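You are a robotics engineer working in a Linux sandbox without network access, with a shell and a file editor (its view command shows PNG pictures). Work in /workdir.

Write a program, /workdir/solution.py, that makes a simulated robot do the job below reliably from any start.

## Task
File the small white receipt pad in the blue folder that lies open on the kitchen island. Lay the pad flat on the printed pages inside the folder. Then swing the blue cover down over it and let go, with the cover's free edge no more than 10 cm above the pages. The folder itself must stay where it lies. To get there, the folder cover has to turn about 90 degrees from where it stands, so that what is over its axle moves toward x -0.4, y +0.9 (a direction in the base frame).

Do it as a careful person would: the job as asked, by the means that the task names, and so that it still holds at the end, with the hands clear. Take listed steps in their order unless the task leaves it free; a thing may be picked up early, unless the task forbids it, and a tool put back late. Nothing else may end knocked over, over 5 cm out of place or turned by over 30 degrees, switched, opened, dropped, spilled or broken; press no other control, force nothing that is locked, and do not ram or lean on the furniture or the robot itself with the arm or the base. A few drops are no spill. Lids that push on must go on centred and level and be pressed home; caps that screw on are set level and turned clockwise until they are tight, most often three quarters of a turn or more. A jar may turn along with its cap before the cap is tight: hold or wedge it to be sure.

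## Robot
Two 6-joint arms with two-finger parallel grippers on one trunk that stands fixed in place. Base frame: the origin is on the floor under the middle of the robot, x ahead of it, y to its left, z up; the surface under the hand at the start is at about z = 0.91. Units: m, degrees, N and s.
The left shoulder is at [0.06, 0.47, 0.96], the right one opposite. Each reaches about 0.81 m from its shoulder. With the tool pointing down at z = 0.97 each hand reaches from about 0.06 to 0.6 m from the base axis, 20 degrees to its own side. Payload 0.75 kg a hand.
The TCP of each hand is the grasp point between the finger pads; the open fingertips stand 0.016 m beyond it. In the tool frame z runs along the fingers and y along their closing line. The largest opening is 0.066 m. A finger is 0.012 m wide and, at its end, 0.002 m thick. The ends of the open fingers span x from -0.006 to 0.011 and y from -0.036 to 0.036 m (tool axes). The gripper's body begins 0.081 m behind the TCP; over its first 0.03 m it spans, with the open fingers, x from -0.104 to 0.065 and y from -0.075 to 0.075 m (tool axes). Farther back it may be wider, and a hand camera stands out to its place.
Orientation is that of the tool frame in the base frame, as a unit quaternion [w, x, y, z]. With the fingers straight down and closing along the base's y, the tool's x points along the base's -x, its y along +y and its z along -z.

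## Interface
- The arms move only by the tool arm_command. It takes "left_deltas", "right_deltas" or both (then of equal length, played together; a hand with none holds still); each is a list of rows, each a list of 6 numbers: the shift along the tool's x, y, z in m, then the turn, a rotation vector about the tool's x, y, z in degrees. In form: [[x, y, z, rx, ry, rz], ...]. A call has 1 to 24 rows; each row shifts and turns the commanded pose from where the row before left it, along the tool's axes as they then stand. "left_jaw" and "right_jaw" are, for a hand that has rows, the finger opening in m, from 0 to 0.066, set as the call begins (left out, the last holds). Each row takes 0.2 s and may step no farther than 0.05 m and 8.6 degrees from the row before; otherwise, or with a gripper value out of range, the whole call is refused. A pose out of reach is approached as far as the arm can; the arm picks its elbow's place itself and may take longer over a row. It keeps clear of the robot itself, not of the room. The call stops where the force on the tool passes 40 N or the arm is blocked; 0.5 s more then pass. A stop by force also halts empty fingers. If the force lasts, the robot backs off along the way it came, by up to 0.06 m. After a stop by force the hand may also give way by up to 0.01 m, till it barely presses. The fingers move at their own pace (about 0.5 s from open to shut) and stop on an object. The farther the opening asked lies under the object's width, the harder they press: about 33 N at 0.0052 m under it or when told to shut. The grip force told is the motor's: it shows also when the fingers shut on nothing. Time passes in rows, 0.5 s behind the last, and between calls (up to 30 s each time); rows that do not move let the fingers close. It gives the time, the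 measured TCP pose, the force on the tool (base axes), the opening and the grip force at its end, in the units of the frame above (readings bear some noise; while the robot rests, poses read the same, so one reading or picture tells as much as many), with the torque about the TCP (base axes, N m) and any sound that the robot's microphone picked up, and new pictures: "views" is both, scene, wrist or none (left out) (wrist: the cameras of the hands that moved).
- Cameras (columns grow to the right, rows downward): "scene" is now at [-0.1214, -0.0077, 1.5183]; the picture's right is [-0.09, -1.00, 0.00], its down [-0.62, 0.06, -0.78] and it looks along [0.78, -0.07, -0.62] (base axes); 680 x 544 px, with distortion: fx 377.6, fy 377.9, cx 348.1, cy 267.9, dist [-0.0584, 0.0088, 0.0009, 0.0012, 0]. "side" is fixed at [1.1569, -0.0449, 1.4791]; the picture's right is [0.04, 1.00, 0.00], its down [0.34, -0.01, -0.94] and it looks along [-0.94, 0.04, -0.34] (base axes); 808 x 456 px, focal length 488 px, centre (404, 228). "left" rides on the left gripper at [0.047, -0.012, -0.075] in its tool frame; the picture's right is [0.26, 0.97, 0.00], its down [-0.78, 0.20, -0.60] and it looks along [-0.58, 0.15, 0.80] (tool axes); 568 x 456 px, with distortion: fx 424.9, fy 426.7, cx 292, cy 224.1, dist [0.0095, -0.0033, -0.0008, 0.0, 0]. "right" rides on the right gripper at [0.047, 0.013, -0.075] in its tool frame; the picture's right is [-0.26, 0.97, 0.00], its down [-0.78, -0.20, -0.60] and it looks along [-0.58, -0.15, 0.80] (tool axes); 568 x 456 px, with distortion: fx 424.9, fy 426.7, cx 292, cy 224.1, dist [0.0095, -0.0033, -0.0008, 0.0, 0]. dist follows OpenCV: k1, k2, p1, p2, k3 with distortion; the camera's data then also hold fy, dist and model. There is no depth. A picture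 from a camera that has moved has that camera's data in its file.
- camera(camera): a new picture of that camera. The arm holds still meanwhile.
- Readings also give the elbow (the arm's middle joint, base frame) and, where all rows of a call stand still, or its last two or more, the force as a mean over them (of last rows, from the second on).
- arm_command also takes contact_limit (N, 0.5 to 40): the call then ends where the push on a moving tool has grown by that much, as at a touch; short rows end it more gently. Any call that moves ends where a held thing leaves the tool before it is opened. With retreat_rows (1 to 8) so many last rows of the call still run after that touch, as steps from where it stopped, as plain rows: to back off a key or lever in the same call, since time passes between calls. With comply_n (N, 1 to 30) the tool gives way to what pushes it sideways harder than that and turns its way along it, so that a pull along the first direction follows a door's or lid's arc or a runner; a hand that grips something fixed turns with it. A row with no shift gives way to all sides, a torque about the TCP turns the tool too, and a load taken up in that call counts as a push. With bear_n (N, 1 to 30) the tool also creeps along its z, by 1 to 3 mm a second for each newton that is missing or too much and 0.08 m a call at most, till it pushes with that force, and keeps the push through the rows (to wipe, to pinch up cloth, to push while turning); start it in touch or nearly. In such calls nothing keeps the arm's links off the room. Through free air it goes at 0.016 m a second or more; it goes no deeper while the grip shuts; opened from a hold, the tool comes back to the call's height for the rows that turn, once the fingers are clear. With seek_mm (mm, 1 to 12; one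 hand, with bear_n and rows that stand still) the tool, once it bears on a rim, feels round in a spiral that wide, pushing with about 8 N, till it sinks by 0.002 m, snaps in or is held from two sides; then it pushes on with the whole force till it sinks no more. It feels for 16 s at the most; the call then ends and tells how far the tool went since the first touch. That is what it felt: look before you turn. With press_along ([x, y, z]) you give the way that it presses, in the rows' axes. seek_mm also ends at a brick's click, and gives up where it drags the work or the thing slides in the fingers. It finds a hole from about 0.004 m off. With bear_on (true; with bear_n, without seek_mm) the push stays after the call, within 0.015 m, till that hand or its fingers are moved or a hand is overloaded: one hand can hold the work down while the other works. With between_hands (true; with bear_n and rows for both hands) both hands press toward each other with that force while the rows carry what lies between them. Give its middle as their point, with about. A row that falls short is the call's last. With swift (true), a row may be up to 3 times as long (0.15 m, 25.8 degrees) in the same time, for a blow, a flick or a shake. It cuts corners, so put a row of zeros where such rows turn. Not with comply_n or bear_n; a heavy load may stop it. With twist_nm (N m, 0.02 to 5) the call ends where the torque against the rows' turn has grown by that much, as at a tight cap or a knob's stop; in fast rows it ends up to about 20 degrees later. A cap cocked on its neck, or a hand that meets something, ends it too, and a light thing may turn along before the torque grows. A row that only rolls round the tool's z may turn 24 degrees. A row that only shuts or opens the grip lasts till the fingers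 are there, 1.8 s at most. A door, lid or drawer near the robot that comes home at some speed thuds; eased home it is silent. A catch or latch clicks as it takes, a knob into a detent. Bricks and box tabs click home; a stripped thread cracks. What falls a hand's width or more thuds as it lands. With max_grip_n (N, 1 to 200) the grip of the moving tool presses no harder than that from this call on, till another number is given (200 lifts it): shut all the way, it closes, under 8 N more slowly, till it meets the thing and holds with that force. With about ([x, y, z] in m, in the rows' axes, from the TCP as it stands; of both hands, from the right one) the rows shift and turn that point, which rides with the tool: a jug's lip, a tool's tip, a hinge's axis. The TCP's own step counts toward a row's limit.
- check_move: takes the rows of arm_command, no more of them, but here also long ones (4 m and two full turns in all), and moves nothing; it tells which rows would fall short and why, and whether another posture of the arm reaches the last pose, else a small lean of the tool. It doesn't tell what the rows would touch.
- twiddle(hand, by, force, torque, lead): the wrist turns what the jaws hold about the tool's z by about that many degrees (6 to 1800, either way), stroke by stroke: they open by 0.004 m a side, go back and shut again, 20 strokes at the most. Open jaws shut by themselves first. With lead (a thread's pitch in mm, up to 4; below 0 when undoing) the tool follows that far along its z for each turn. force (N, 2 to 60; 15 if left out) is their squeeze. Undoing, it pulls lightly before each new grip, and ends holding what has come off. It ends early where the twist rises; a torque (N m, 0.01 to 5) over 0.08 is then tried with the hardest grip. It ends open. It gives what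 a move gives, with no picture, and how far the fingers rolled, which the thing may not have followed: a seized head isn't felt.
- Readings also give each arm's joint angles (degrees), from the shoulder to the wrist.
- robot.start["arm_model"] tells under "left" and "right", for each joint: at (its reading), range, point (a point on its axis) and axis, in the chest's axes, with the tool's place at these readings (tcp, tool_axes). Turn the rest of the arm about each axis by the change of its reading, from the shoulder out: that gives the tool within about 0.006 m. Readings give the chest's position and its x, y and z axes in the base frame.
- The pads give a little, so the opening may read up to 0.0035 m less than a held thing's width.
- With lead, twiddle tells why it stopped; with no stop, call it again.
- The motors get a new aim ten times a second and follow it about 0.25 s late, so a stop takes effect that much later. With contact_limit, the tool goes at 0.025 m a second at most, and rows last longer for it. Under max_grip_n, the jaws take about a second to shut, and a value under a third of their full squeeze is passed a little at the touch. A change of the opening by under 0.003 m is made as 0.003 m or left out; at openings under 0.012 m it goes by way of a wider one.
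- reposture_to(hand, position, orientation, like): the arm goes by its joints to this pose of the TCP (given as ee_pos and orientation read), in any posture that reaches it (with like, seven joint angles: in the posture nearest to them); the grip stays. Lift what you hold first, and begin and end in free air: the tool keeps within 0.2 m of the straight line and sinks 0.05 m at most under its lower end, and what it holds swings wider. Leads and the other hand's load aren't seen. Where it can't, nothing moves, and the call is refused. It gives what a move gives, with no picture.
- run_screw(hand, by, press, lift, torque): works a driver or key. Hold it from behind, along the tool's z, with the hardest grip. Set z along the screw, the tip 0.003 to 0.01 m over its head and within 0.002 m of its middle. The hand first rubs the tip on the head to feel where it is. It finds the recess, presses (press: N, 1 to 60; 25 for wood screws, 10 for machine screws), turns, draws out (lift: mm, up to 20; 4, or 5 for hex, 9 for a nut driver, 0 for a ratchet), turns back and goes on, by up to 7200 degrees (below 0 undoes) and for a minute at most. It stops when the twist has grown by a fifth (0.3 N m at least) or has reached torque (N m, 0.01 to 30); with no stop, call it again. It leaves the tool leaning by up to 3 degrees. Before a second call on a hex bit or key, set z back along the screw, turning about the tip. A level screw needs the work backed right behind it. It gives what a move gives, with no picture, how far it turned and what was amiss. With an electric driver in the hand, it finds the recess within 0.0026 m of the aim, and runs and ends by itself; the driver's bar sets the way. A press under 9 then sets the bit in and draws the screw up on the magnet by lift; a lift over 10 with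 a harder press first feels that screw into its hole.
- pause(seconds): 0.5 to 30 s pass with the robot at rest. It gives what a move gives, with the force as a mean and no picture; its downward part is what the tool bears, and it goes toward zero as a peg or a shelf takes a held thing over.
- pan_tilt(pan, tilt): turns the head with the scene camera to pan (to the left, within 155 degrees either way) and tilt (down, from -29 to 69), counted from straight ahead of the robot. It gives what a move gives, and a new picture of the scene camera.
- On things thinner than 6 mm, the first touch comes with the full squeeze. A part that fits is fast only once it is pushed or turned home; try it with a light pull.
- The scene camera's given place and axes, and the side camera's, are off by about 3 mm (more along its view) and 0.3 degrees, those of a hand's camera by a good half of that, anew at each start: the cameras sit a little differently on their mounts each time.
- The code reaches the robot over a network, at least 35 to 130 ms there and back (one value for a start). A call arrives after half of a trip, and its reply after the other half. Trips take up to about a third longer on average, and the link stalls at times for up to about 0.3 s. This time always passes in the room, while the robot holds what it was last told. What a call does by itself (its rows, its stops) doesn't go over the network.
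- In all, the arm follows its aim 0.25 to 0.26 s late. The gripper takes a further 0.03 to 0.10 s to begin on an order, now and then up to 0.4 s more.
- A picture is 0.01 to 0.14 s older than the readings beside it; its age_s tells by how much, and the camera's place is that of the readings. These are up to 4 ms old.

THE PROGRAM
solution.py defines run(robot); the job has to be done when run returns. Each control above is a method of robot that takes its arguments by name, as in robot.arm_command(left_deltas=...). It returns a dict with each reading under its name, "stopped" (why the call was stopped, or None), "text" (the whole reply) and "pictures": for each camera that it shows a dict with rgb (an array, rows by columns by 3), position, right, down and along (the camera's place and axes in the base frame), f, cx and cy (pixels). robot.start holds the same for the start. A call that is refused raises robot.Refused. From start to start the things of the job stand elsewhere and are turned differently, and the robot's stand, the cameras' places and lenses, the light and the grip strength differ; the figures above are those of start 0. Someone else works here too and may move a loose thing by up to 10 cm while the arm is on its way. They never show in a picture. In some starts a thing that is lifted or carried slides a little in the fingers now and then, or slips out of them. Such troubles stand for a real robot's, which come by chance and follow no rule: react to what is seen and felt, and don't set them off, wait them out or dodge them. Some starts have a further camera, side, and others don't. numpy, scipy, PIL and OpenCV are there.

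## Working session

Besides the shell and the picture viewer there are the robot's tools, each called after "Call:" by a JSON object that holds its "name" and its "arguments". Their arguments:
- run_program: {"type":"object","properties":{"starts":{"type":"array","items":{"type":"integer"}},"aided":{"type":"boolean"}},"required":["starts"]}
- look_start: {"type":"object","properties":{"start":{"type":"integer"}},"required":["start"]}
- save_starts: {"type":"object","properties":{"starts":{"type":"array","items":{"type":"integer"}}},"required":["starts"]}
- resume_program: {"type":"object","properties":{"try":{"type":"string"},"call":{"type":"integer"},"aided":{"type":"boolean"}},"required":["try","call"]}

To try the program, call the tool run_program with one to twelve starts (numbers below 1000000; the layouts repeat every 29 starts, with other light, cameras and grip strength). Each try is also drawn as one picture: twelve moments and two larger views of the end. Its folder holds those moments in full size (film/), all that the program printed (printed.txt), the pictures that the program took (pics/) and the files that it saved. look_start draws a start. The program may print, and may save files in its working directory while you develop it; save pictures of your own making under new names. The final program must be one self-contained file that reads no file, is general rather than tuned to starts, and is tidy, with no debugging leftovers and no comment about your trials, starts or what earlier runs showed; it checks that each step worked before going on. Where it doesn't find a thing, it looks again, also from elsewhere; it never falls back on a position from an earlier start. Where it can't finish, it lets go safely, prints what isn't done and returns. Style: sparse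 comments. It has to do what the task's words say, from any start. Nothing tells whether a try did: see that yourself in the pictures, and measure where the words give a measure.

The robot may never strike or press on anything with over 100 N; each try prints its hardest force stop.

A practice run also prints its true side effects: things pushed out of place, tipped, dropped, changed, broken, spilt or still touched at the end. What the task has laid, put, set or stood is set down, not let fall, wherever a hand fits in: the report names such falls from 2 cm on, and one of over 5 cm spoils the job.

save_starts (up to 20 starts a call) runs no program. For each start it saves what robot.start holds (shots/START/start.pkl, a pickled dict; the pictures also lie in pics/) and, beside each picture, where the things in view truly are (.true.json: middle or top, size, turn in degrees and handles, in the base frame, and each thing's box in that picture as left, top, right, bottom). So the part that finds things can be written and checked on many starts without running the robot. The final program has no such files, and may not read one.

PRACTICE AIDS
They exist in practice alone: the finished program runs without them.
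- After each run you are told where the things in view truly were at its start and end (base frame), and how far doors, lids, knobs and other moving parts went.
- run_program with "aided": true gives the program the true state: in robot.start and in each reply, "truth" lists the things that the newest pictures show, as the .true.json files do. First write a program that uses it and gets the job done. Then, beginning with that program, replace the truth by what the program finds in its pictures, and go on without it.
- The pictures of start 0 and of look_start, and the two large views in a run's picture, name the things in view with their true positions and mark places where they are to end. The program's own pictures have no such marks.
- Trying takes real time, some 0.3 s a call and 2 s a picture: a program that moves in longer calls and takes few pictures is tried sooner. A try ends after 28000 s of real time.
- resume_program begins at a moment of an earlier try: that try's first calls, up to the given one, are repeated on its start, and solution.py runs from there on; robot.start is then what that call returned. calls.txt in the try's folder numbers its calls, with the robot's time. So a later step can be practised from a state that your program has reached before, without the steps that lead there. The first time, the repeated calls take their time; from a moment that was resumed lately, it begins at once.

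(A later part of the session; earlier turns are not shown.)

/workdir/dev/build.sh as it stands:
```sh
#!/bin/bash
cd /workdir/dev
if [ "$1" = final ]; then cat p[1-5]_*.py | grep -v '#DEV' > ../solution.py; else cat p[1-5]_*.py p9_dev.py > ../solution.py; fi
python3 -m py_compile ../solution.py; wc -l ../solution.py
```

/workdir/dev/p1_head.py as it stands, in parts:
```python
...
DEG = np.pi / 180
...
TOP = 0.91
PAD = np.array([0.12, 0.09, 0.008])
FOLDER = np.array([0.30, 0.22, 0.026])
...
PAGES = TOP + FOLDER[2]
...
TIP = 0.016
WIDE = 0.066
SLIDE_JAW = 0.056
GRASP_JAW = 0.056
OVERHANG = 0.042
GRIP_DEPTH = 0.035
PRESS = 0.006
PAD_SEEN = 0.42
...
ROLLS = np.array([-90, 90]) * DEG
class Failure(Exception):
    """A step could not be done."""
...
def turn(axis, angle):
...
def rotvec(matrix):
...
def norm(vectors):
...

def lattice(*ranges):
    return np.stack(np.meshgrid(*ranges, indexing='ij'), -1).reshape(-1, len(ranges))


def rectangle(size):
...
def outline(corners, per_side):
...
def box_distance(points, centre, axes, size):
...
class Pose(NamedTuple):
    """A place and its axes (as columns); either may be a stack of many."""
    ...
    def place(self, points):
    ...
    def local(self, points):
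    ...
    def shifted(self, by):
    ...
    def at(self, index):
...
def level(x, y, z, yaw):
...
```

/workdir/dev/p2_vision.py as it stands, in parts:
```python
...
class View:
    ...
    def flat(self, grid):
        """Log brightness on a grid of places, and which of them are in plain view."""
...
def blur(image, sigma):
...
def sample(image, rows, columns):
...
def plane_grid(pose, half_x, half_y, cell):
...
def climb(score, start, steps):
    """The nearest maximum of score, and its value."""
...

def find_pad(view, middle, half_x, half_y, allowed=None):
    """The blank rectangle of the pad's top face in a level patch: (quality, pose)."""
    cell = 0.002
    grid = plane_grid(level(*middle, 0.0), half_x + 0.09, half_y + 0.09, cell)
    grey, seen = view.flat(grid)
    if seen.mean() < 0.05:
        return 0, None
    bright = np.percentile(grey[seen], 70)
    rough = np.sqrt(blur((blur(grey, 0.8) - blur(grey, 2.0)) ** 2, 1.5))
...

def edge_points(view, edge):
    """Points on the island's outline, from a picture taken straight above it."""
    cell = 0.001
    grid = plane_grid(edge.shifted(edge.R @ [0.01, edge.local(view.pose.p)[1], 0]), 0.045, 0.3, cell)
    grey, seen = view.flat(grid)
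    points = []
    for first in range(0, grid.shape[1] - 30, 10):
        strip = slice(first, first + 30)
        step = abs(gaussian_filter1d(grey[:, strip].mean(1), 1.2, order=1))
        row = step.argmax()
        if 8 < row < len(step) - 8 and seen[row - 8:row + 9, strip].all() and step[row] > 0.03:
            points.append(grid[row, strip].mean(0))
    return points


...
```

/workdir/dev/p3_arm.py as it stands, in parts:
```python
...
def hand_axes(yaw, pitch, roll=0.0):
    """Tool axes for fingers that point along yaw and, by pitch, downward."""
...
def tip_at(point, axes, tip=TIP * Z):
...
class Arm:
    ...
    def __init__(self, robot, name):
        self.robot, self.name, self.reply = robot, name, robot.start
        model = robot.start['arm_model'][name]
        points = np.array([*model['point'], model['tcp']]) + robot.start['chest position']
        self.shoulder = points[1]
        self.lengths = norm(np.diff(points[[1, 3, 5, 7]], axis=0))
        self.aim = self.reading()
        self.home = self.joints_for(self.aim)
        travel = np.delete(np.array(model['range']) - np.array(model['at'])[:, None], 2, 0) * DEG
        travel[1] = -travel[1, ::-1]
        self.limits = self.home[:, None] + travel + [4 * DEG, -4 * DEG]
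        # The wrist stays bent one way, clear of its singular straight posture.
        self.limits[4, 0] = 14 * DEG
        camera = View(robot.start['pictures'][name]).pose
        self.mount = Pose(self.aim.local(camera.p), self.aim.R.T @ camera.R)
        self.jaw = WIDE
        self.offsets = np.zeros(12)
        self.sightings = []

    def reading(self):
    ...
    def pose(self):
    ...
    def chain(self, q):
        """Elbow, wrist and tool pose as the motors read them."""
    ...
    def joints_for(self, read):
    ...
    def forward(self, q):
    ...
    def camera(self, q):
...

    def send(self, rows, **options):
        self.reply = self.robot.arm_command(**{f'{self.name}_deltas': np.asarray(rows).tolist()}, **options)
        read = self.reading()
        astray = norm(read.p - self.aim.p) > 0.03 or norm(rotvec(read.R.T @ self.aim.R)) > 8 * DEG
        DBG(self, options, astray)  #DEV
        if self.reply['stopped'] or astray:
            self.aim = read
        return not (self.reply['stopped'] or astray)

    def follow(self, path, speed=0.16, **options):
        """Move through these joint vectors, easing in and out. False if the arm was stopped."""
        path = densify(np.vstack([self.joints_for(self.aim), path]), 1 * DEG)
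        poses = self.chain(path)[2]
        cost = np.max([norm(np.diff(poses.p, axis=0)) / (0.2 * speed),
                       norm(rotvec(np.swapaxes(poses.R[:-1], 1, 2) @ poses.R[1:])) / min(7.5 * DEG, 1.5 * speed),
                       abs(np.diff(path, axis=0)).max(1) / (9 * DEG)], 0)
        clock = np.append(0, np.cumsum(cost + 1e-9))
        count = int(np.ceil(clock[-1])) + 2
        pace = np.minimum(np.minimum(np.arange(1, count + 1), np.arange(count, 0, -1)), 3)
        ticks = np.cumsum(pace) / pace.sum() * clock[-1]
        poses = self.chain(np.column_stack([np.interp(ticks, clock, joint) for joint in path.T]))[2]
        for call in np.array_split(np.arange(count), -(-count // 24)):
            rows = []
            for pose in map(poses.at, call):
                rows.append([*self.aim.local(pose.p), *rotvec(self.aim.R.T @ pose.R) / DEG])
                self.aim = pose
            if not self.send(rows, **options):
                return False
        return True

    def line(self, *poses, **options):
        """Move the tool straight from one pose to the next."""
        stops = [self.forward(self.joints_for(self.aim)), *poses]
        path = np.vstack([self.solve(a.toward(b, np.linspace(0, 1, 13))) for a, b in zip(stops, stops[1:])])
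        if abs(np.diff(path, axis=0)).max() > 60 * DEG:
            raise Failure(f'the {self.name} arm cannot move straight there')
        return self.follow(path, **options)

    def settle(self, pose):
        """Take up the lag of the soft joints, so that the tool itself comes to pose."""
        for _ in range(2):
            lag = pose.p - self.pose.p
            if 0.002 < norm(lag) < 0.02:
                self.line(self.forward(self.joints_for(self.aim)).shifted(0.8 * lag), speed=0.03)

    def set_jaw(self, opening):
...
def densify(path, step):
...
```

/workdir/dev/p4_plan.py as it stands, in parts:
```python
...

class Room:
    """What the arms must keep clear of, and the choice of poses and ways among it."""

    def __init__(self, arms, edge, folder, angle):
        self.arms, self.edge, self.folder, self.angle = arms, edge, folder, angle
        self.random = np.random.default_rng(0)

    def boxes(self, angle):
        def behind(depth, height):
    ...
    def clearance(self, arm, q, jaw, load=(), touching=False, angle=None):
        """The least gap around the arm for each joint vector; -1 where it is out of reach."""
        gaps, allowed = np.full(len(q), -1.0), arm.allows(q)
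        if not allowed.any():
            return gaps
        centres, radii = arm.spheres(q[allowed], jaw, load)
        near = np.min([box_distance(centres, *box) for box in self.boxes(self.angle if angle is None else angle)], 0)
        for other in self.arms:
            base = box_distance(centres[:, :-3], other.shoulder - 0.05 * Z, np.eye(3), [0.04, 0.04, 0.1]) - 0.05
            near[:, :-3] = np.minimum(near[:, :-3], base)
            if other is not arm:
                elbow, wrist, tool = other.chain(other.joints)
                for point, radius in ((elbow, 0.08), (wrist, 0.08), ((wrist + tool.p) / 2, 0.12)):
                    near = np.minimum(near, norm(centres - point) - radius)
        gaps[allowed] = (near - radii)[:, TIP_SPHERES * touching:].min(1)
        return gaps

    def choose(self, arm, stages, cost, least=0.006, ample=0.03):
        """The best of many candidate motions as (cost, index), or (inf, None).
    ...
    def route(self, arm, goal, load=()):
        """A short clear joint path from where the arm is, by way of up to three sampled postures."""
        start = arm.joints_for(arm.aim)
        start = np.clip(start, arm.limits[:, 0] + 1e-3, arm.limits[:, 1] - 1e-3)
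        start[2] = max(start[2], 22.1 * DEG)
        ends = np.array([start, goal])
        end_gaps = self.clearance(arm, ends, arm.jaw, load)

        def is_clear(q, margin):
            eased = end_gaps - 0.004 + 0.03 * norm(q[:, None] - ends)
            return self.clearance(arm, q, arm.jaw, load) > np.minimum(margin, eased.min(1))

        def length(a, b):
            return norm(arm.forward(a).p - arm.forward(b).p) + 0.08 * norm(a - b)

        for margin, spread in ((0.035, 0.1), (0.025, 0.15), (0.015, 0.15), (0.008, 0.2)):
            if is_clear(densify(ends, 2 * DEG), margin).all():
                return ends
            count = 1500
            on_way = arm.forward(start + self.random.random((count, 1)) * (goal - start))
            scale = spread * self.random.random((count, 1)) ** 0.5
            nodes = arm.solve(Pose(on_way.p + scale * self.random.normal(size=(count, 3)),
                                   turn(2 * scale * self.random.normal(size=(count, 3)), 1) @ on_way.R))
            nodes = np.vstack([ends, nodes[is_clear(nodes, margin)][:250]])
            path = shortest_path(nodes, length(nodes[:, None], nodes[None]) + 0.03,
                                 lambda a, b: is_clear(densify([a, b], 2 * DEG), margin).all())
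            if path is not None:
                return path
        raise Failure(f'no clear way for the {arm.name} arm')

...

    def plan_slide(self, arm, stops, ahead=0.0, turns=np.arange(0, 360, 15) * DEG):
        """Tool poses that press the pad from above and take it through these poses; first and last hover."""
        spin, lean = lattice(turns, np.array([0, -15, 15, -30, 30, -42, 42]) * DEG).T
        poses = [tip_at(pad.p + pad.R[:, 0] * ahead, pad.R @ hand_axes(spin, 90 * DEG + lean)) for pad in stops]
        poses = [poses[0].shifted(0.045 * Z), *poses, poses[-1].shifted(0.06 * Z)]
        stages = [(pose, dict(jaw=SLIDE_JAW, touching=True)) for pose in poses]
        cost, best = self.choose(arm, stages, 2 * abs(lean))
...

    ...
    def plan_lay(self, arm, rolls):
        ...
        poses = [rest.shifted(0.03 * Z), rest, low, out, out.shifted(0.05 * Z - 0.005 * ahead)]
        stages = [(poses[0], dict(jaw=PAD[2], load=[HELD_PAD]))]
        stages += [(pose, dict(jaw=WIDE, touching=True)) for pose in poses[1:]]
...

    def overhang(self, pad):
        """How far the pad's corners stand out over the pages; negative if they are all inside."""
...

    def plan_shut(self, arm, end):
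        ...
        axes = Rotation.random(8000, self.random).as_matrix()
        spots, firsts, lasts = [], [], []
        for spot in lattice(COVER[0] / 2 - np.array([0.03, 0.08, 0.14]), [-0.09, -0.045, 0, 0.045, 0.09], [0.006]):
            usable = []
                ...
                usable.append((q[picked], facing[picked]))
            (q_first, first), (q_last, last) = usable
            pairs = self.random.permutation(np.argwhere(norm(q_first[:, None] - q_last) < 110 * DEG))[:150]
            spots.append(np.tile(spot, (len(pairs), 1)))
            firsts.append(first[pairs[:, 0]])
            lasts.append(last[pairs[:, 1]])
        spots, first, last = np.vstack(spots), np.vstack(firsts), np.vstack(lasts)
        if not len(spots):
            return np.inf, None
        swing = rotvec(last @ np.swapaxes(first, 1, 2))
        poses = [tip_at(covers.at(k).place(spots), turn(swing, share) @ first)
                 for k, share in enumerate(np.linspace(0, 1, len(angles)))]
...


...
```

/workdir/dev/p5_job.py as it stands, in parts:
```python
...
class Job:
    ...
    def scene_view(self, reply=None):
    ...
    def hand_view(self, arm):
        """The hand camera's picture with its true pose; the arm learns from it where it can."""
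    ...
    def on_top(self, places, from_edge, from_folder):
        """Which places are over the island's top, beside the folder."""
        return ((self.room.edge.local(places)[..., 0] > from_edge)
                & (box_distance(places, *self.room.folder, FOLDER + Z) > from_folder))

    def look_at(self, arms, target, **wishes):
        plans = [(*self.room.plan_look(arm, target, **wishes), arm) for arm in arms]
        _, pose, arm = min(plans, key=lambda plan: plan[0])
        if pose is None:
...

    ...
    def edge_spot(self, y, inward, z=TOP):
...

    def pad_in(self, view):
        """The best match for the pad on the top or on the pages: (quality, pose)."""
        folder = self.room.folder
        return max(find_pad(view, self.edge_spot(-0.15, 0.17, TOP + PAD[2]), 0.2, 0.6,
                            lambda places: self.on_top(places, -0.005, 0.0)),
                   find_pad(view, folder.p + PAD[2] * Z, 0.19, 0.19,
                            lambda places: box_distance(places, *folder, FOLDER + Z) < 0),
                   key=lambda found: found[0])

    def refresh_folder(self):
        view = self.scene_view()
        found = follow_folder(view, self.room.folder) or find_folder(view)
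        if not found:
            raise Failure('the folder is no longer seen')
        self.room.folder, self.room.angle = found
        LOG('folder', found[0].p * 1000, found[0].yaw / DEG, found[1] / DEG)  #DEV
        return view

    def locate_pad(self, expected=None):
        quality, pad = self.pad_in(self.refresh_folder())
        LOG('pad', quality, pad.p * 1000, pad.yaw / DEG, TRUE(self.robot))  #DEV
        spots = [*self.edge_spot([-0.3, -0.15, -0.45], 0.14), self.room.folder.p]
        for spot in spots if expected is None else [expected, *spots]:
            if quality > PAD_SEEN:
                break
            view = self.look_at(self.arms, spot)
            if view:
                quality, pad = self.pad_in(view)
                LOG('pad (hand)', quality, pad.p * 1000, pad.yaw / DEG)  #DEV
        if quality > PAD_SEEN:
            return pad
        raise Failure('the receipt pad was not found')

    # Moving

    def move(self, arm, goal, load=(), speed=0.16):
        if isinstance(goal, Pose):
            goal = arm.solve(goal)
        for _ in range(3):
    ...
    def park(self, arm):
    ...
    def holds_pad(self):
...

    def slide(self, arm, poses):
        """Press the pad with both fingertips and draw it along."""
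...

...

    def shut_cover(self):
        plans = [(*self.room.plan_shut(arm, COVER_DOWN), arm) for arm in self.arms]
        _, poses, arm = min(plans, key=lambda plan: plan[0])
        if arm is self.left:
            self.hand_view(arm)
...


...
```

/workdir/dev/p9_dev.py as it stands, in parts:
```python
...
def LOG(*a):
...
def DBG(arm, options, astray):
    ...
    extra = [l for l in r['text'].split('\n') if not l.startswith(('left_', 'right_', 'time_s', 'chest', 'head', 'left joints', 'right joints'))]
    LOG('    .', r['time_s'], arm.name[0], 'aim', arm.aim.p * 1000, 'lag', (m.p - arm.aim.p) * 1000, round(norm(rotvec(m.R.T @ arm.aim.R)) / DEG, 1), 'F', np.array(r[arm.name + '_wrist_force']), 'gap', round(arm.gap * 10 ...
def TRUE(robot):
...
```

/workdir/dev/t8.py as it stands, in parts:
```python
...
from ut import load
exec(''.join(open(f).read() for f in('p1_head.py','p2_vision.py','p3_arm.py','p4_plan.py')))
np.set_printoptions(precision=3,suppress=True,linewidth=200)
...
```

```bash
cd /workdir/dev; python3 - <<'E'
def cut(s,a,b,new):
    i=s.index(a);j=s.index(b,i);return s[:i]+new+s[j:]
s=open('p1_head.py').read()
s=cut(s,'SLIDE_JAW','PRESS','''GRASP_JAW = 0.056
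GRIP_DEPTH = 0.038
BALANCE = 0.015
''')
open('p1_head.py','w').write(s)

s=open('p2_vision.py').read()
s=cut(s,'def find_pad','def edge_points','''class PadFit:
    """Rates poses of the pad's top face in a level patch: blank inside, with a step at its outline."""
    CELL = 0.002

    def __init__(self, view, middle, half_x, half_y, edge):
        self.grid = plane_grid(level(*middle, 0.0), half_x + 0.09, half_y + 0.09, self.CELL)
        self.within = (abs(self.grid - middle)[..., :2] < [half_x, half_y]).all(-1)
        self.grey, seen = view.flat(self.grid)
        self.seen = seen.astype(np.float32)
        self.blank = np.zeros_like(self.seen)
        # The cabinet fronts below the edge are blank and white as well, so they don't count.
        seen &= edge.local(self.grid)[..., 0] > -0.005
        if seen.sum() > 500:
            smooth = blur(self.grey, 2.0)
            bright = np.percentile(smooth[seen], 70)
            rough = np.sqrt(blur((blur(self.grey, 0.8) - smooth) ** 2, 1.5))
            usual = np.percentile(rough[seen & (smooth > bright - 0.25)], 65) + 1e-6
            self.blank[seen] = np.clip(np.minimum(2.5 - 5 * rough / usual, (smooth - bright + 0.3) / 0.1), -1, 1)[seen]

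    def values(self, image, pose, points):
        cells = (pose.place(points) - self.grid[0, 0]) / self.CELL
        return sample(image, cells[..., 0], cells[..., 1])

    def score(self, pose):
        inner, outer, ring = (outline(rectangle(PAD + grow), 36) for grow in (-0.004, 0.004, 0.016))
        face = lattice(np.linspace(-0.052, 0.052, 14), np.linspace(-0.037, 0.037, 10), [0.0])
        step = np.arcsinh((self.values(self.grey, pose, inner) - self.values(self.grey, pose, outer)) / 0.04)
        step *= self.values(self.seen, pose, inner) * self.values(self.seen, pose, outer)
        step = step.reshape(*step.shape[:-1], 12, 12).mean(-1)
        return (0.5 * np.tanh(np.maximum(step, -0.5 * step) / 2).mean(-1)
                + 0.4 * self.values(self.blank, pose, face).mean(-1)
                - 0.1 * self.values(self.blank, pose, ring).mean(-1))

    def refine(self, guess, reach=0.015):
        def rate(v):
            return self.score(level(v[..., 0], v[..., 1], self.grid[0, 0, 2], v[..., 2]))
        near = guess + lattice(*[np.linspace(-1, 1, 11)] * 2, np.linspace(-10, 10, 7)) * reach
        found, score = climb(rate, near[rate(near).argmax()], np.array([0.002, 0.002, 0.02]))
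        return score, level(found[0], found[1], self.grid[0, 0, 2], found[2])

    def best(self, allowed=True):
        offsets = plane_grid(level(0, 0, 0, 0.0), 0.0881, 0.0881, self.CELL)
        guesses = []
        for yaw in np.arange(0, 180, 12) * DEG:
            outside = box_distance(offsets, 0, turn(Z, yaw), PAD + Z)
            inner, ring = outside < -0.005, (outside > 0) & (outside < 0.012)
            scores = cv2.filter2D(self.blank, -1, 0.6 * inner / inner.sum() - 0.4 * ring / ring.sum())
            scores[~(self.within & allowed)] = -9
            index = np.unravel_index(scores.argmax(), scores.shape)
            guesses.append((scores[index], *self.grid[index][:2], yaw))
        return max((self.refine(guess[1:]) for guess in sorted(guesses)[-4:]), key=first)


''')
s=s.replace("key=lambda found: found[0]","key=first").replace("for first in range(0, grid.shape[1] - 30, 10):\n        strip = slice(first, first + 30)","for column in range(0, grid.shape[1] - 30, 10):\n        strip = slice(column, column + 30)")
open('p2_vision.py','w').write(s)
s=open('p1_head.py').read()
s=s.replace("def lattice(","def first(items):\n    return items[0]\n\n\ndef lattice(")
open('p1_head.py','w').write(s)

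s=open('p3_arm.py').read()
s=cut(s,'HELD_PAD','TIP_SPHERES','')
s=s.replace("        self.home = self.joints_for(self.aim)\n","        self.home = self.goal = self.joints_for(self.aim)\n        self.trend = np.zeros(6)\n")
s=cut(s,'    def send(','        poses = self.chain(path)[2]\n','''    def send(self, rows, **options):
        self.reply = self.robot.arm_command(**{f'{self.name}_deltas': np.asarray(rows).tolist()}, **options)
        read = self.reading()
        astray = norm(read.p - self.aim.p) > 0.05 or norm(rotvec(read.R.T @ self.aim.R)) > 9 * DEG
        DBG(self, options, astray)  #DEV
        if self.reply['stopped'] or astray:
            self.aim, self.goal, self.trend = read, self.joints, np.zeros(6)
        return not (self.reply['stopped'] or astray)

    def lead(self, path, pressing):
        """The path with the joints' friction fed forward; the shoulder's grows as it lifts a longer reach."""
        trends = [self.trend]
        for step in np.diff(path, axis=0):
            trends.append(self.trend if pressing else np.clip(trends[-1] + step / (0.15 * DEG), -1, 1))
        self.trend, trends = trends[-1], np.array(trends)
        reach = norm((self.chain(path)[2].p - self.shoulder)[:, :2])
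        friction = np.tile([0.12, 0, 0.5, 0, 0, 0], (len(path), 1))
        friction[:, 1] = np.where(trends[:, 1] > 0, 0.1 + 2.8 * reach, np.maximum(0.9 - 1.5 * reach, 0))
        return path + trends * friction * DEG

    def follow(self, path, speed=0.16, pressing=False, **options):
        """Move through these joint vectors, easing in and out. False if the arm was stopped."""
        path = densify(np.vstack([self.goal, path]), 0.2 * DEG)
        self.goal = path[-1]
        path = self.lead(path, pressing)
''')
s=s.replace("self.forward(self.joints_for(self.aim))","self.forward(self.goal)").replace("0.002 < norm(lag) < 0.02","0.0025 < norm(lag) < 0.03")
open('p3_arm.py','w').write(s)

s=open('p4_plan.py').read()
s=s.replace("""        start = arm.joints_for(arm.aim)
        start = np.clip(start, arm""","""        start = np.clip(arm.goal, arm""")
s=s.replace("class Room:",'''class Hold(NamedTuple):
    """How the pad sits in the jaws: the hand's roll, the pad's yaw from the fingers, its middle past the TCP."""
    roll: float
    skew: float
    middle: float

    @property
    def near(self):
        """From the pad's middle to where the fingers cross its outline."""
        return 0.5 / max(abs(np.cos(self.skew)) / PAD[0], abs(np.sin(self.skew)) / PAD[1])

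    @property
    def far(self):
        """From the pad's middle to its foremost corner."""
        return (abs(np.cos(self.skew)) * PAD[0] + abs(np.sin(self.skew)) * PAD[1]) / 2

    def spheres(self):
        ahead, aside, _ = turn(Z, self.skew) @ outline(rectangle(PAD - 0.012), 4).T
        return np.column_stack([aside * np.sign(self.roll), 0 * aside, ahead + self.middle, 0 * aside + 0.012])


class Room:''')
s=cut(s,'    def plan_slide','    def overhang','''    def plan_slide(self, arm, points):
        """Tool poses that take the shut fingertips through these points; the first and last hover."""
        yaw, pitch, spin = lattice(np.arange(0, 360, 30) * DEG, np.array([88, 72, 55]) * DEG,
                                   np.arange(0, 360, 20) * DEG).T
        axes = hand_axes(yaw, pitch, spin)
        poses = [tip_at(point, axes) for point in (points[0] + 0.05 * Z, *points, points[-1] + 0.06 * Z)]
        stages = [(pose, dict(jaw=0.0, touching=True)) for pose in poses]
        cost, best = self.choose(arm, stages, 1.5 * np.cos(pitch))
        return cost, None if best is None else [pose.at(best) for pose in poses]

    def plan_grasp(self, arm, pad, roll):
        """Tool poses above, before and on the overhanging pad, then lifting it."""
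        yaw, pitch = lattice(np.array([0, -10, 10, -20, 20]) * DEG, np.array([8, 14, 20]) * DEG).T
        ahead = self.edge.R @ turn(Z, yaw) @ X
        near = np.array([Hold(roll, pad.yaw - self.edge.yaw - one, 0).near for one in yaw])
        # The lower fingertip stops just short of the island's face.
        middle = TIP + np.maximum((self.edge.local(pad.p)[0] + 0.005) / np.cos(yaw), near - GRIP_DEPTH)
        grip = Pose(pad.p - ahead * middle[:, None] + np.outer(0.04 * pitch - PAD[2] / 2, Z),
                    self.edge.R @ hand_axes(yaw, pitch, roll))
        before = grip.shifted(-0.06 * ahead)
        poses = [before.shifted(0.11 * Z), before, grip, grip.shifted(0.035 * Z + 0.005 * ahead),
                 grip.shifted(0.065 * Z + 0.04 * ahead)]
        stages = [(pose, dict(jaw=GRASP_JAW, touching=True)) for pose in poses]
        cost, best = self.choose(arm, stages, 2 * pitch + abs(yaw))
        return cost, None if best is None else [pose.at(best) for pose in poses]

    def plan_lay(self, arm, hold):
        """Tool poses that rest the pad's far end on the pages and draw the lower finger from under it."""
        offsets = np.arange(-0.075, 0.076, 0.015)
        u, v, yaw, pitch = lattice(offsets, offsets, np.arange(-30, 131, 10) * DEG, np.array([28, 33, 40]) * DEG).T
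        middle = self.folder.place(np.column_stack([u, v, 0 * u]))
        ahead = turn(Z, yaw) @ X
        rest = tip_at(middle + ahead * hold.far + 0.007 * Z, hand_axes(yaw, pitch, hold.roll),
                      (hold.middle + hold.far) * Z)
        low = tip_at(middle - ahead * (hold.near - 0.012) + 0.009 * Z, hand_axes(yaw, pitch + 8 * DEG, hold.roll),
                     TIP * Z - np.sign(hold.roll) * WIDE / 2 * Y)
        out = low.shifted(-0.03 * ahead + 0.003 * Z)
        poses = [rest.shifted(0.03 * Z), rest, low, out, out.shifted(0.05 * Z - 0.015 * ahead)]
        stages = [(poses[0], dict(jaw=PAD[2], load=[hold.spheres()]))]
        stages += [(pose, dict(jaw=WIDE, touching=True)) for pose in poses[1:]]
        overhang = self.overhang(Pose(middle, turn(Z, yaw + hold.skew)))
        cost = 15 * np.hypot(u, v) + 40 * np.maximum(overhang + 0.02, 0) + pitch
        cost, best = self.choose(arm, stages, cost, least=0.008)
        return cost, None if best is None else [pose.at(best) for pose in poses]

''')
s=s.replace("spots, firsts, lasts","spots, starts, ends").replace("(q_first, first), (q_last, last)","(q_start, start), (q_end, finish)").replace("q_first[:, None] - q_last","q_start[:, None] - q_end").replace("firsts.append(first[","starts.append(start[").replace("lasts.append(last[","ends.append(finish[").replace("spots, first, last = np.vstack(spots), np.vstack(firsts), np.vstack(lasts)","spots, start, finish = np.vstack(spots), np.vstack(starts), np.vstack(ends)").replace("rotvec(last @ np.swapaxes(first, 1, 2))","rotvec(finish @ np.swapaxes(start, 1, 2))").replace("share) @ first)","share) @ start)")
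open('p4_plan.py','w').write(s)

s=open('p5_job.py').read()
s=cut(s,'    def pad_in','    def refresh_folder','''    def pad_in(self, view):
        """The pad's top face, on the island or on the pages, or None."""
        room = self.room
        top = PadFit(view, self.edge_spot(-0.15, 0.17, TOP + PAD[2]), 0.2, 0.6, room.edge)
        pages = PadFit(view, room.folder.p + PAD[2] * Z, 0.19, 0.19, room.edge)
        score, pad = max(top.best(self.on_top(top.grid, -0.005, 0.0)),
                         pages.best(room.beside_folder(pages.grid) < 0), key=first)
        LOG('pad', 'scene' if view.rgb.shape[1] > 600 else 'hand', score, pad.p * 1000, pad.yaw / DEG)  #DEV
        return pad if score > PAD_SEEN else None

    def pad_has_moved(self, view, pad):
        fit = PadFit(view, pad.p, 0.12, 0.12, self.room.edge)
        score, found = fit.best()
        LOG('moved?', score, fit.refine([*pad.p[:2], pad.yaw], 0.004)[0], (found.p - pad.p) * 1000)  #DEV
        return norm(found.p - pad.p) > 0.008 and score > fit.refine([*pad.p[:2], pad.yaw], 0.004)[0] + 0.12

''')
s=s.replace("""        return ((self.room.edge.local(places)[..., 0] > from_edge)
                & (box_distance(places, *self.room.folder, FOLDER + Z) > from_folder))""","""        return (self.room.edge.local(places)[..., 0] > from_edge) & (self.room.beside_folder(places) > from_folder)""")
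s=cut(s,'    def locate_pad','    # Moving','''    def locate_pad(self, expected=None):
        """Look from one place after another until two pictures agree on the pad."""
        pad = self.pad_in(self.refresh_folder())
        LOG(TRUE(self.robot))  #DEV
        sightings = [pad] if pad else []
        spots = [*self.edge_spot([-0.3, -0.15, -0.45], 0.14), self.room.folder.p, *self.edge_spot([-0.3, -0.6], 0.26)]
        spots = spots if expected is None else [expected, *spots]
        for heading in (None, Y, -Y, X, -X, Y, -Y, X):
            if not (pad or spots):
                break
            view = self.look_at(self.arms, pad.p if pad else spots.pop(0), heading=heading)
            pad = view and self.pad_in(view)
            if pad and not sightings:
                sightings = list(filter(None, [self.pad_in(self.scene_view())]))
            if pad and any(norm(pad.p - other.p) < 0.008 for other in sightings):
                return pad
            sightings += [pad] if pad else []
        raise Failure('the receipt pad was not found')

''')
s=cut(s,'    def slide(','    def shut_cover','''    def slide(self, pad, press_at, shifts):
        """Press the pad with shut fingertips and draw it through these shifts from where it lies."""
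        points = [press_at, *(press_at + shift for shift in shifts)]
        _, poses, arm = min(((*self.room.plan_slide(arm, points), arm) for arm in self.arms), key=first)
        if poses is None:
            raise Failure('no hand can reach the pad to slide it')
        above, *pressing, away = poses
        self.move(arm, above)
        arm.set_jaw(0.0)
        arm.line(pressing[0].shifted(0.008 * Z), speed=0.06)
        if not self.pad_has_moved(self.scene_view(), pad):
            pressing = [pose.shifted(-PRESS * Z) for pose in pressing]
            if arm.line(pressing[0], speed=0.02) and arm.line(*pressing[1:], speed=0.05, pressing=True):
                lag = (pressing[-1].p - arm.pose.p) * [1, 1, 0]
                arm.line(pressing[-1].shifted(0.8 * lag), speed=0.02, pressing=True)
                LOG('slid', (arm.pose.p - pressing[-1].p) * 1000)  #DEV
        arm.line(arm.pose.shifted(0.015 * Z), speed=0.04)
        arm.line(arm.pose.shifted(0.045 * Z))

    def grasp_spot(self, pad):
        """The pad's pose at the best place along the edge, and the hand's roll for taking it there."""
        room, options = self.room, []
        for roll in ROLLS:
            laying = room.plan_lay(self.right, Hold(roll, pad.yaw - room.edge.yaw, TIP + BALANCE + 0.005))[0]
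            for y in (pad.p[1], *np.arange(-0.62, -0.12, 0.025)):
                spot = Pose(self.edge_spot(y, BALANCE, pad.p[2]), pad.R)
                rim = spot.place(outline(rectangle(PAD), 4))
                if room.beside_folder(np.vstack([rim, rim + 0.05 * room.edge.R[:, 0]])).min() > 0.03:
                    cost = laying + room.plan_grasp(self.right, spot, roll)[0] + 2 * abs(y - pad.p[1])
                    options.append((cost + 0.2 * (y != pad.p[1]), spot, roll))
        cost, spot, roll = min(options, key=first, default=(np.inf, None, None))
        if np.isinf(cost):
            raise Failure('there is no place at the edge where the pad can be taken')
        LOG('roll', roll, 'spot', spot.p * 1000, cost)  #DEV
        return spot, roll

    def slide_to_edge(self, pad, spot):
        """A long slide ends well on the top; only a short, straight one goes out over the edge."""
        inward, along = self.room.edge.R.T[:2]
        shift = spot.p - pad.p
        if norm(shift) < 0.07 and abs(shift @ along) < 0.02:
            return self.slide(pad, pad.p + 0.02 * inward, [shift])
        shift = shift + 0.05 * inward
        rim = pad.place(outline(rectangle(PAD), 6))
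        gaps = self.room.beside_folder(rim + np.linspace(0, 1, 15)[:, None, None] * shift).min(1)
        aside = along * min(shift @ along, gaps.min() - 0.03)
        self.slide(pad, pad.p + 0.01 * inward, [shift] if gaps.min() >= min(gaps[0], 0.02) else [aside, shift])

    def take(self, pad, roll):
        """Take the overhanging pad by its faces and lift it. None if it is not in the jaws then."""
        arm = self.right
        above, before, grip, *lifting = self.room.plan_grasp(arm, pad, roll)[1]
        self.move(arm, above)
        arm.set_jaw(GRASP_JAW)
        self.hand_view(arm)
        arm.line(before, speed=0.08)
        arm.settle(before)
        if not self.pad_has_moved(self.scene_view(), pad):
            arm.line(grip, speed=0.04)
            arm.settle(grip)
            self.robot.camera(camera='right')  #DEV
            arm.set_jaw(0.0)
            LOG('shut', TRUE(self.robot))  #DEV
            if self.holds_pad():
                arm.line(*lifting, speed=0.05)
                LOG('lifted', arm.pose.p * 1000, TRUE(self.robot))  #DEV
                heading = np.arctan2(grip.R[1, 2], grip.R[0, 2])
                return Hold(roll, pad.yaw - heading, norm((pad.p - grip.p)[:2])) if self.holds_pad() else None
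            arm.set_jaw(GRASP_JAW)
        arm.line(before, above, speed=0.08)
        return None

    def lay(self, hold):
        arm = self.right
        above, rest, low, out, away = self.room.plan_lay(arm, hold)[1]
        if not (self.move(arm, above, [hold.spheres()], speed=0.1) and self.holds_pad()):
            return
        LOG('carried', arm.pose.p * 1000, TRUE(self.robot))  #DEV
        arm.line(rest, speed=0.03)
        arm.settle(rest)
        LOG('rest', arm.pose.p * 1000, TRUE(self.robot))  #DEV
        for opening in (0.02, 0.035, 0.05, WIDE):
            arm.set_jaw(opening)
        LOG('open', TRUE(self.robot))  #DEV
        arm.line(low, speed=0.03)
        LOG('low', TRUE(self.robot))  #DEV
        arm.line(out, speed=0.03)
        LOG('out', TRUE(self.robot))  #DEV
        arm.line(away, speed=0.08)

    def file_pad(self):
        room, expected = self.room, None
        for _ in range(16):
            pad = self.locate_pad(expected)
            if room.overhang(pad) < -0.008:
                return
            if pad.p[2] > PAGES:
                shift = (room.folder.p - pad.p) * [1, 1, 0]
                self.slide(pad, pad.p + 0.02 * shift / norm(shift), [shift])
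                expected = room.folder.p
                continue
            spot, roll = self.grasp_spot(pad)
            expected = spot.p
            if norm(spot.p - pad.p) > 0.006:
                self.slide_to_edge(pad, spot)
            elif hold := self.take(pad, roll):
                self.lay(hold)
                expected = room.folder.p
                self.park(self.right)
        raise Failure('the pad did not come to lie on the pages')

''')
s=s.replace("""    def shut_cover(self):
""","""    def shut_cover(self):
        for arm in self.arms:
            self.park(arm)
""").replace("key=lambda plan: plan[0]","key=first")
open('p5_job.py','w').write(s)
s=open('p4_plan.py').read()
s=s.replace("    def overhang(self","""    def beside_folder(self, places):
        \"\"\"Distance from the folder as seen from above.\"\"\"
        return box_distance(places, *self.folder, FOLDER + Z)

    def overhang(self""")
open('p4_plan.py','w').write(s)
s=open('p9_dev.py').read()
s=s.replace("'aim', arm.aim.p * 1000, 'lag', (m.p - arm.aim.p) * 1000, round(norm(rotvec(m.R.T @ arm.aim.R)) / DEG, 1), 'F', np.array(r[arm.name + '_wrist_force'])","(arm.pose.p * 1000).astype(int), 'err', ((m.p - arm.chain(arm.goal)[2].p) * 1000).round().astype(int), 'lag', int(norm(m.p - arm.aim.p) * 1000), 'F', int(norm(r[arm.name + '_wrist_force']))")
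open('p9_dev.py','w').write(s)
E
./build.sh
```

```text
1094 ../solution.py
```

Call:
{"name": "run_program", "arguments": {"starts": [5], "aided": true}}

```text
start 5: the program ran to its end; ended at 160 s after 82 calls; force stops 0; side effects: none; picture: runs/009_start5/film.png
truly, at the start (base frame, m): receipt pad middle [0.351, -0.302, 0.914], turned -116.0 degrees; blue folder middle [0.439, -0.011, 0.923], turned -100.0 degrees; folder cover middle [0.47, 0.17, 1.092], turned to 100.0 degrees (shut 0.0, open 170.0); blood orange half middle [0.62, 0.527, 0.939], turned -90.0 degrees; hickory nut middle [0.617, -0.53, 0.924], turned -90.0 degrees; chestnut middle [0.618, -0.575, 0.924], turned -90.0 degrees; orange half middle [0.62, 0.613, 0.941], turned -90.0 degrees; nut dish middle [0.64, -0.552, 0.922], turned -90.0 degrees; tablet middle [0.595, -0.275, 0.917], turned -90.0 degrees; black walnut middle [0.662, -0.529, 0.931], turned -90.0 degrees; walnut middle [0.663, -0.574, 0.929], turned -90.0 degrees; tablet middle [0.62, -0.293, 0.917], turned -90.0 degrees; dish cloth middle [0.653, 0.348, 0.913], its own corners [[0.564, 0.441, 0.913], [0.559, 0.264, 0.913], [0.736, 0.257, 0.913], [0.742, 0.434, 0.913]], 100% lying open; maple board middle [0.665, 0.57, 0.917], turned -90.0 degrees; tablet middle [0.605, -0.246, 0.917], turned -90.0 degrees
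truly, at the end (base frame, m): receipt pad middle [0.449, -0.007, 0.94], turned -93.0 degrees; blue folder middle [0.439, -0.011, 0.923], turned -100.0 degrees; folder cover middle [0.439, -0.011, 0.949], turned to 4.0 degrees (shut 0.0, open 170.0); blood orange half middle [0.62, 0.527, 0.939], turned -90.0 degrees; hickory nut middle [0.617, -0.53, 0.924], turned -90.0 degrees; chestnut middle [0.618, -0.575, 0.924], turned -90.0 degrees; orange half middle [0.62, 0.613, 0.941], turned -90.0 degrees; nut dish middle [0.64, -0.552, 0.922], turned -90.0 degrees; tablet middle [0.595, -0.275, 0.917], turned -90.0 degrees; black walnut middle [0.662, -0.529, 0.931], turned -90.0 degrees; tablet middle [0.62, -0.293, 0.917], turned -90.0 degrees; walnut middle [0.663, -0.574, 0.929], turned -90.0 degrees; dish cloth middle [0.653, 0.348, 0.913], its own corners [[0.564, 0.441, 0.913], [0.559, 0.264, 0.913], [0.736, 0.257, 0.913], [0.742, 0.434, 0.913]], 100% lying open; tablet middle [0.605, -0.246, 0.917], turned -90.0 degrees; maple board middle [0.665, 0.57, 0.917], turned -90.0 degrees; tablet saucer middle [0.62, -0.267, 0.915], turned -90.0 degrees
truly, parts that move: folder cover turns from 0 (shut) to 170 (open) degrees: 100 at the start, 4 to 100 on the way, 4 at the end; island tool top drawer slides from 0 (shut) to 368 (open) mm: 0 at the start, 0 to 0 on the way, 0 at the end; island pill drawer slides from 0 (shut) to 368 (open) mm: 0 at the start, 0 to 0 on the way, 0 at the end; Sunday lid turns from 0 (shut) to 125 (open) degrees: -0 at the start, -0 to -0 on the way, -0 at the end; Saturday lid turns from 0 (shut) to 125 (open) degrees: -0 at the start, -0 to -0 on the way, -0 at the end; Friday lid turns from 0 (shut) to 125 (open) degrees: -0 at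 the start, -0 to -0 on the way, -0 at the end; Thursday lid turns from 0 (shut) to 125 (open) degrees: -0 at the start, -0 to -0 on the way, -0 at the end; Wednesday lid turns from 0 (shut) to 125 (open) degrees: -0 at the start, -0 to -0 on the way, -0 at the end
```

```bash
cd /workdir; d=$(ls -d runs/* | tail -1); grep -v '^folder' $d/log.txt | cut -c1-200
```

```text
sight right [5.9 0.7 0.8] [-5.7  0.3  0.4]
    . 7.90 r [ 309 -489 1075] err [-1  1  0] lag 3 F 5 gap 66.00  
sight right [-2.8 -4.3  1.6] [-0.3  0.2 -0.2]
    . 13.10 r [ 329 -375 1054] err [  14 -112  -27] lag 4 F 13 gap 66.00  
    . 16.40 r [ 315 -260 1073] err [-1 -1 -3] lag 6 F 13 gap 66.00  
sight right [ 0.3 -0.3 -1.7] [0.  0.6 0.1]
edge fit 3.10 0.01 38 0.85
edge [ 276.3 -375.4  910. ] 0.01
pad scene 0.63 [ 357.8 -304.8  918. ] 154.19
TRUE [0.351, -0.302, 0.914] yaw -116.0 tilt 0 z [0.91, 0.918]
    . 21.20 r [ 357 -300 1086] err [-2  0 -3] lag 5 F 14 gap 66.00  
sight right [ 0.6 -2.   0.3] [ 0.5 -0.2  0. ]
pad hand 0.58 [ 352.  -286.1  918. ] 64.99
    . 27.80 r [ 339 -306 1063] err [  9  20 -12] lag 1 F 14 gap 66.00  
    . 31.70 r [ 335 -322 1083] err [2 1 0] lag 1 F 14 gap 66.00  
sight right [-2.3 -1.1  0.9] [-0.4 -0.2  0.1]
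pad hand 0.48 [ 352.2 -306.1  918. ] 87.94
roll -1.57 spot [ 291.3 -306.1  918. ] 2.19
    . 37.60 r [ 372 -307  983] err [-1 -2 -1] lag 4 F 6 gap 66.00  
    . 39.20 r [ 372 -307  981] err [ 0 -2 -3] lag 2 F 5 gap 0.00  
    . 41.10 r [ 371 -308  942] err [-1 -3  0] lag 5 F 7 gap 0.00  
moved? 0.57 0.30 [5.3 1.1 0. ]
    . 43.50 r [ 373 -307  935] err [ 1 -2  7] lag 12 F 24 gap 0.00  
    . 45.90 r [ 324 -307  935] err [12 -2  7] lag 19 F 28 gap 0.00  
    . 47.50 r [ 313 -307  935] err [12 -4  7] lag 18 F 30 gap 0.00  
slid [ 2.2 -1.6  7.4]
    . 49.60 r [ 316 -307  949] err [ 3  0 -1] lag 8 F 11 gap 0.00  
    . 51.00 r [ 319 -308  991] err [ 3 -1 -2] lag 10 F 9 gap 0.00  
pad scene 0.57 [ 294.3 -304.8  918. ] 154.49
TRUE [0.29, -0.302, 0.914] yaw -116.0 tilt 0 z [0.91, 0.918]
    . 54.60 r [ 298 -313 1087] err [ 2  0 -1] lag 2 F 14 gap 0.00  
    . 56.20 r [ 298 -313 1088] err [1 0 0] lag 2 F 14 gap 66.00  
sight right [-0.5 -1.5 -0.6] [-0.2  0.1 -0. ]
pad hand 0.61 [ 295.5 -306.8  918. ] 153.61
roll -1.57 spot [ 291.3 -306.8  918. ] 2.25
    . 64.10 r [ 198 -292 1032] err [ 2 -4 -1] lag 2 F 11 gap 66.00  
    . 65.50 r [ 198 -292 1032] err [ 2 -4 -1] lag 2 F 12 gap 55.90  
sight right [ 2.8 -2.5  0.4] [-0.8  0.5 -0.3]
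    . 69.50 r [ 198 -292  924] err [ 3 -3  1] lag 3 F 7 gap 55.90  
    . 70.90 r [ 197 -287  923] err [ 3 -1  0] lag 5 F 10 gap 55.90  
moved? 0.57 0.57 [-1.2  0.3  0. ]
    . 74.20 r [ 257 -303  923] err [ 2 -4  0] lag 2 F 15 gap 55.90  
    . 75.80 r [ 256 -297  923] err [ 2 -1  0] lag 4 F 9 gap 55.90  
    . 77.80 r [ 256 -297  925] err [3 0 2] lag 5 F 5 gap 8.30  
shut TRUE [0.293, -0.302, 0.92] yaw -116.0 tilt 6 z [0.91, 0.93]
    . 80.80 r [ 296 -307  989] err [ 1 -1  0] lag 5 F 11 gap 7.00  
lifted [ 296.1 -308.   989.2] TRUE [0.331, -0.312, 0.978] yaw -116.0 tilt 13 z [0.959, 0.997]
    . 86.60 r [ 434  -10 1043] err [-1 -1 -1] lag 5 F 20 gap 7.00  
carried [ 434.6  -10.7 1043.3] TRUE [0.461, 0.001, 1.01] yaw -93.0 tilt 40 z [0.961, 1.058]
    . 89.20 r [ 436  -11 1016] err [ 1 -2  2] lag 6 F 9 gap 7.00  
    . 90.50 r [ 436  -11 1015] err [ 2 -3  4] lag 7 F 8 gap 7.00  
rest [ 436.1  -11.2 1016. ] TRUE [0.463, 0.0, 0.983] yaw -93.0 tilt 39 z [0.936, 1.031]
    . 92.00 r [ 434  -10 1010] err [ 1 -3 -2] lag 2 F 4 gap 20.10  
    . 93.50 r [ 434  -11 1006] err [ 0 -3 -5] lag 3 F 7 gap 35.00  
    . 94.90 r [ 433  -10 1006] err [-1 -3 -6] lag 3 F 13 gap 50.20  
    . 96.30 r [ 433  -11 1005] err [ 0 -3 -7] lag 4 F 12 gap 66.00  
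open TRUE [0.457, -0.001, 0.963] yaw -97.0 tilt 23 z [0.936, 0.99]
    . 99.00 r [414 -14 975] err [ 1 -1 -4] lag 3 F 8 gap 65.50  
low TRUE [0.45, -0.005, 0.945] yaw -94.0 tilt 4 z [0.936, 0.953]
    . 101.80 r [386 -20 976] err [ 3 -2 -6] lag 18 F 19 gap 65.80  
out TRUE [0.449, -0.007, 0.94] yaw -93.0 tilt 0 z [0.936, 0.944]
    . 103.80 r [ 370  -21 1023] err [ 1  0 -8] lag 26 F 8 gap 66.00  
    . 108.20 r [ 305 -480 1155] err [ 2  1 -3] lag 6 F 14 gap 66.00  
pad scene 0.72 [459.1  -7.7 944. ] 177.08
TRUE [0.449, -0.007, 0.94] yaw -93.0 tilt 0 z [0.936, 0.944]
    . 113.70 r [ 427  -20 1109] err [ 0 -2 -2] lag 6 F 19 gap 66.00  
no sight
pad hand 0.68 [458.7 -14.1 944. ] 177.12
    . 120.10 r [ 306 -479 1157] err [ 3  2 -1] lag 7 F 14 gap 66.00  
sight left [ 2.4  6.8 -0.8] [ 0.7 -2.  -1.4]
    . 127.40 l [ 415  441 1079] err [-2  0 -2] lag 2 F 5 gap 66.00  
sight left [2.  1.6 1.6] [-0.6  0.3 -0.4]
    . 130.70 l [ 416  442 1080] err [-1  1 -2] lag 2 F 3 gap 0.00  
    . 135.90 l [ 496  269 1196] err [ 0  0 -2] lag 3 F 15 gap 0.00  
    . 140.80 l [ 451   24 1186] err [ 26 139 200] lag 4 F 20 gap 0.00  
    . 145.40 l [ 425 -114  980] err [ 0  3 -8] lag 6 F 23 gap 0.00  
    . 147.20 l [ 427 -116 1034] err [ 2  0 -4] lag 8 F 6 gap 0.00  
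    . 157.00 l [ 304  150 1172] err [   0 -324   10] lag 9 F 14 gap 0.00  
    . 160.00 l [ 306  474 1157] err [ 1 -2 -1] lag 5 F 12 gap 0.00  
```

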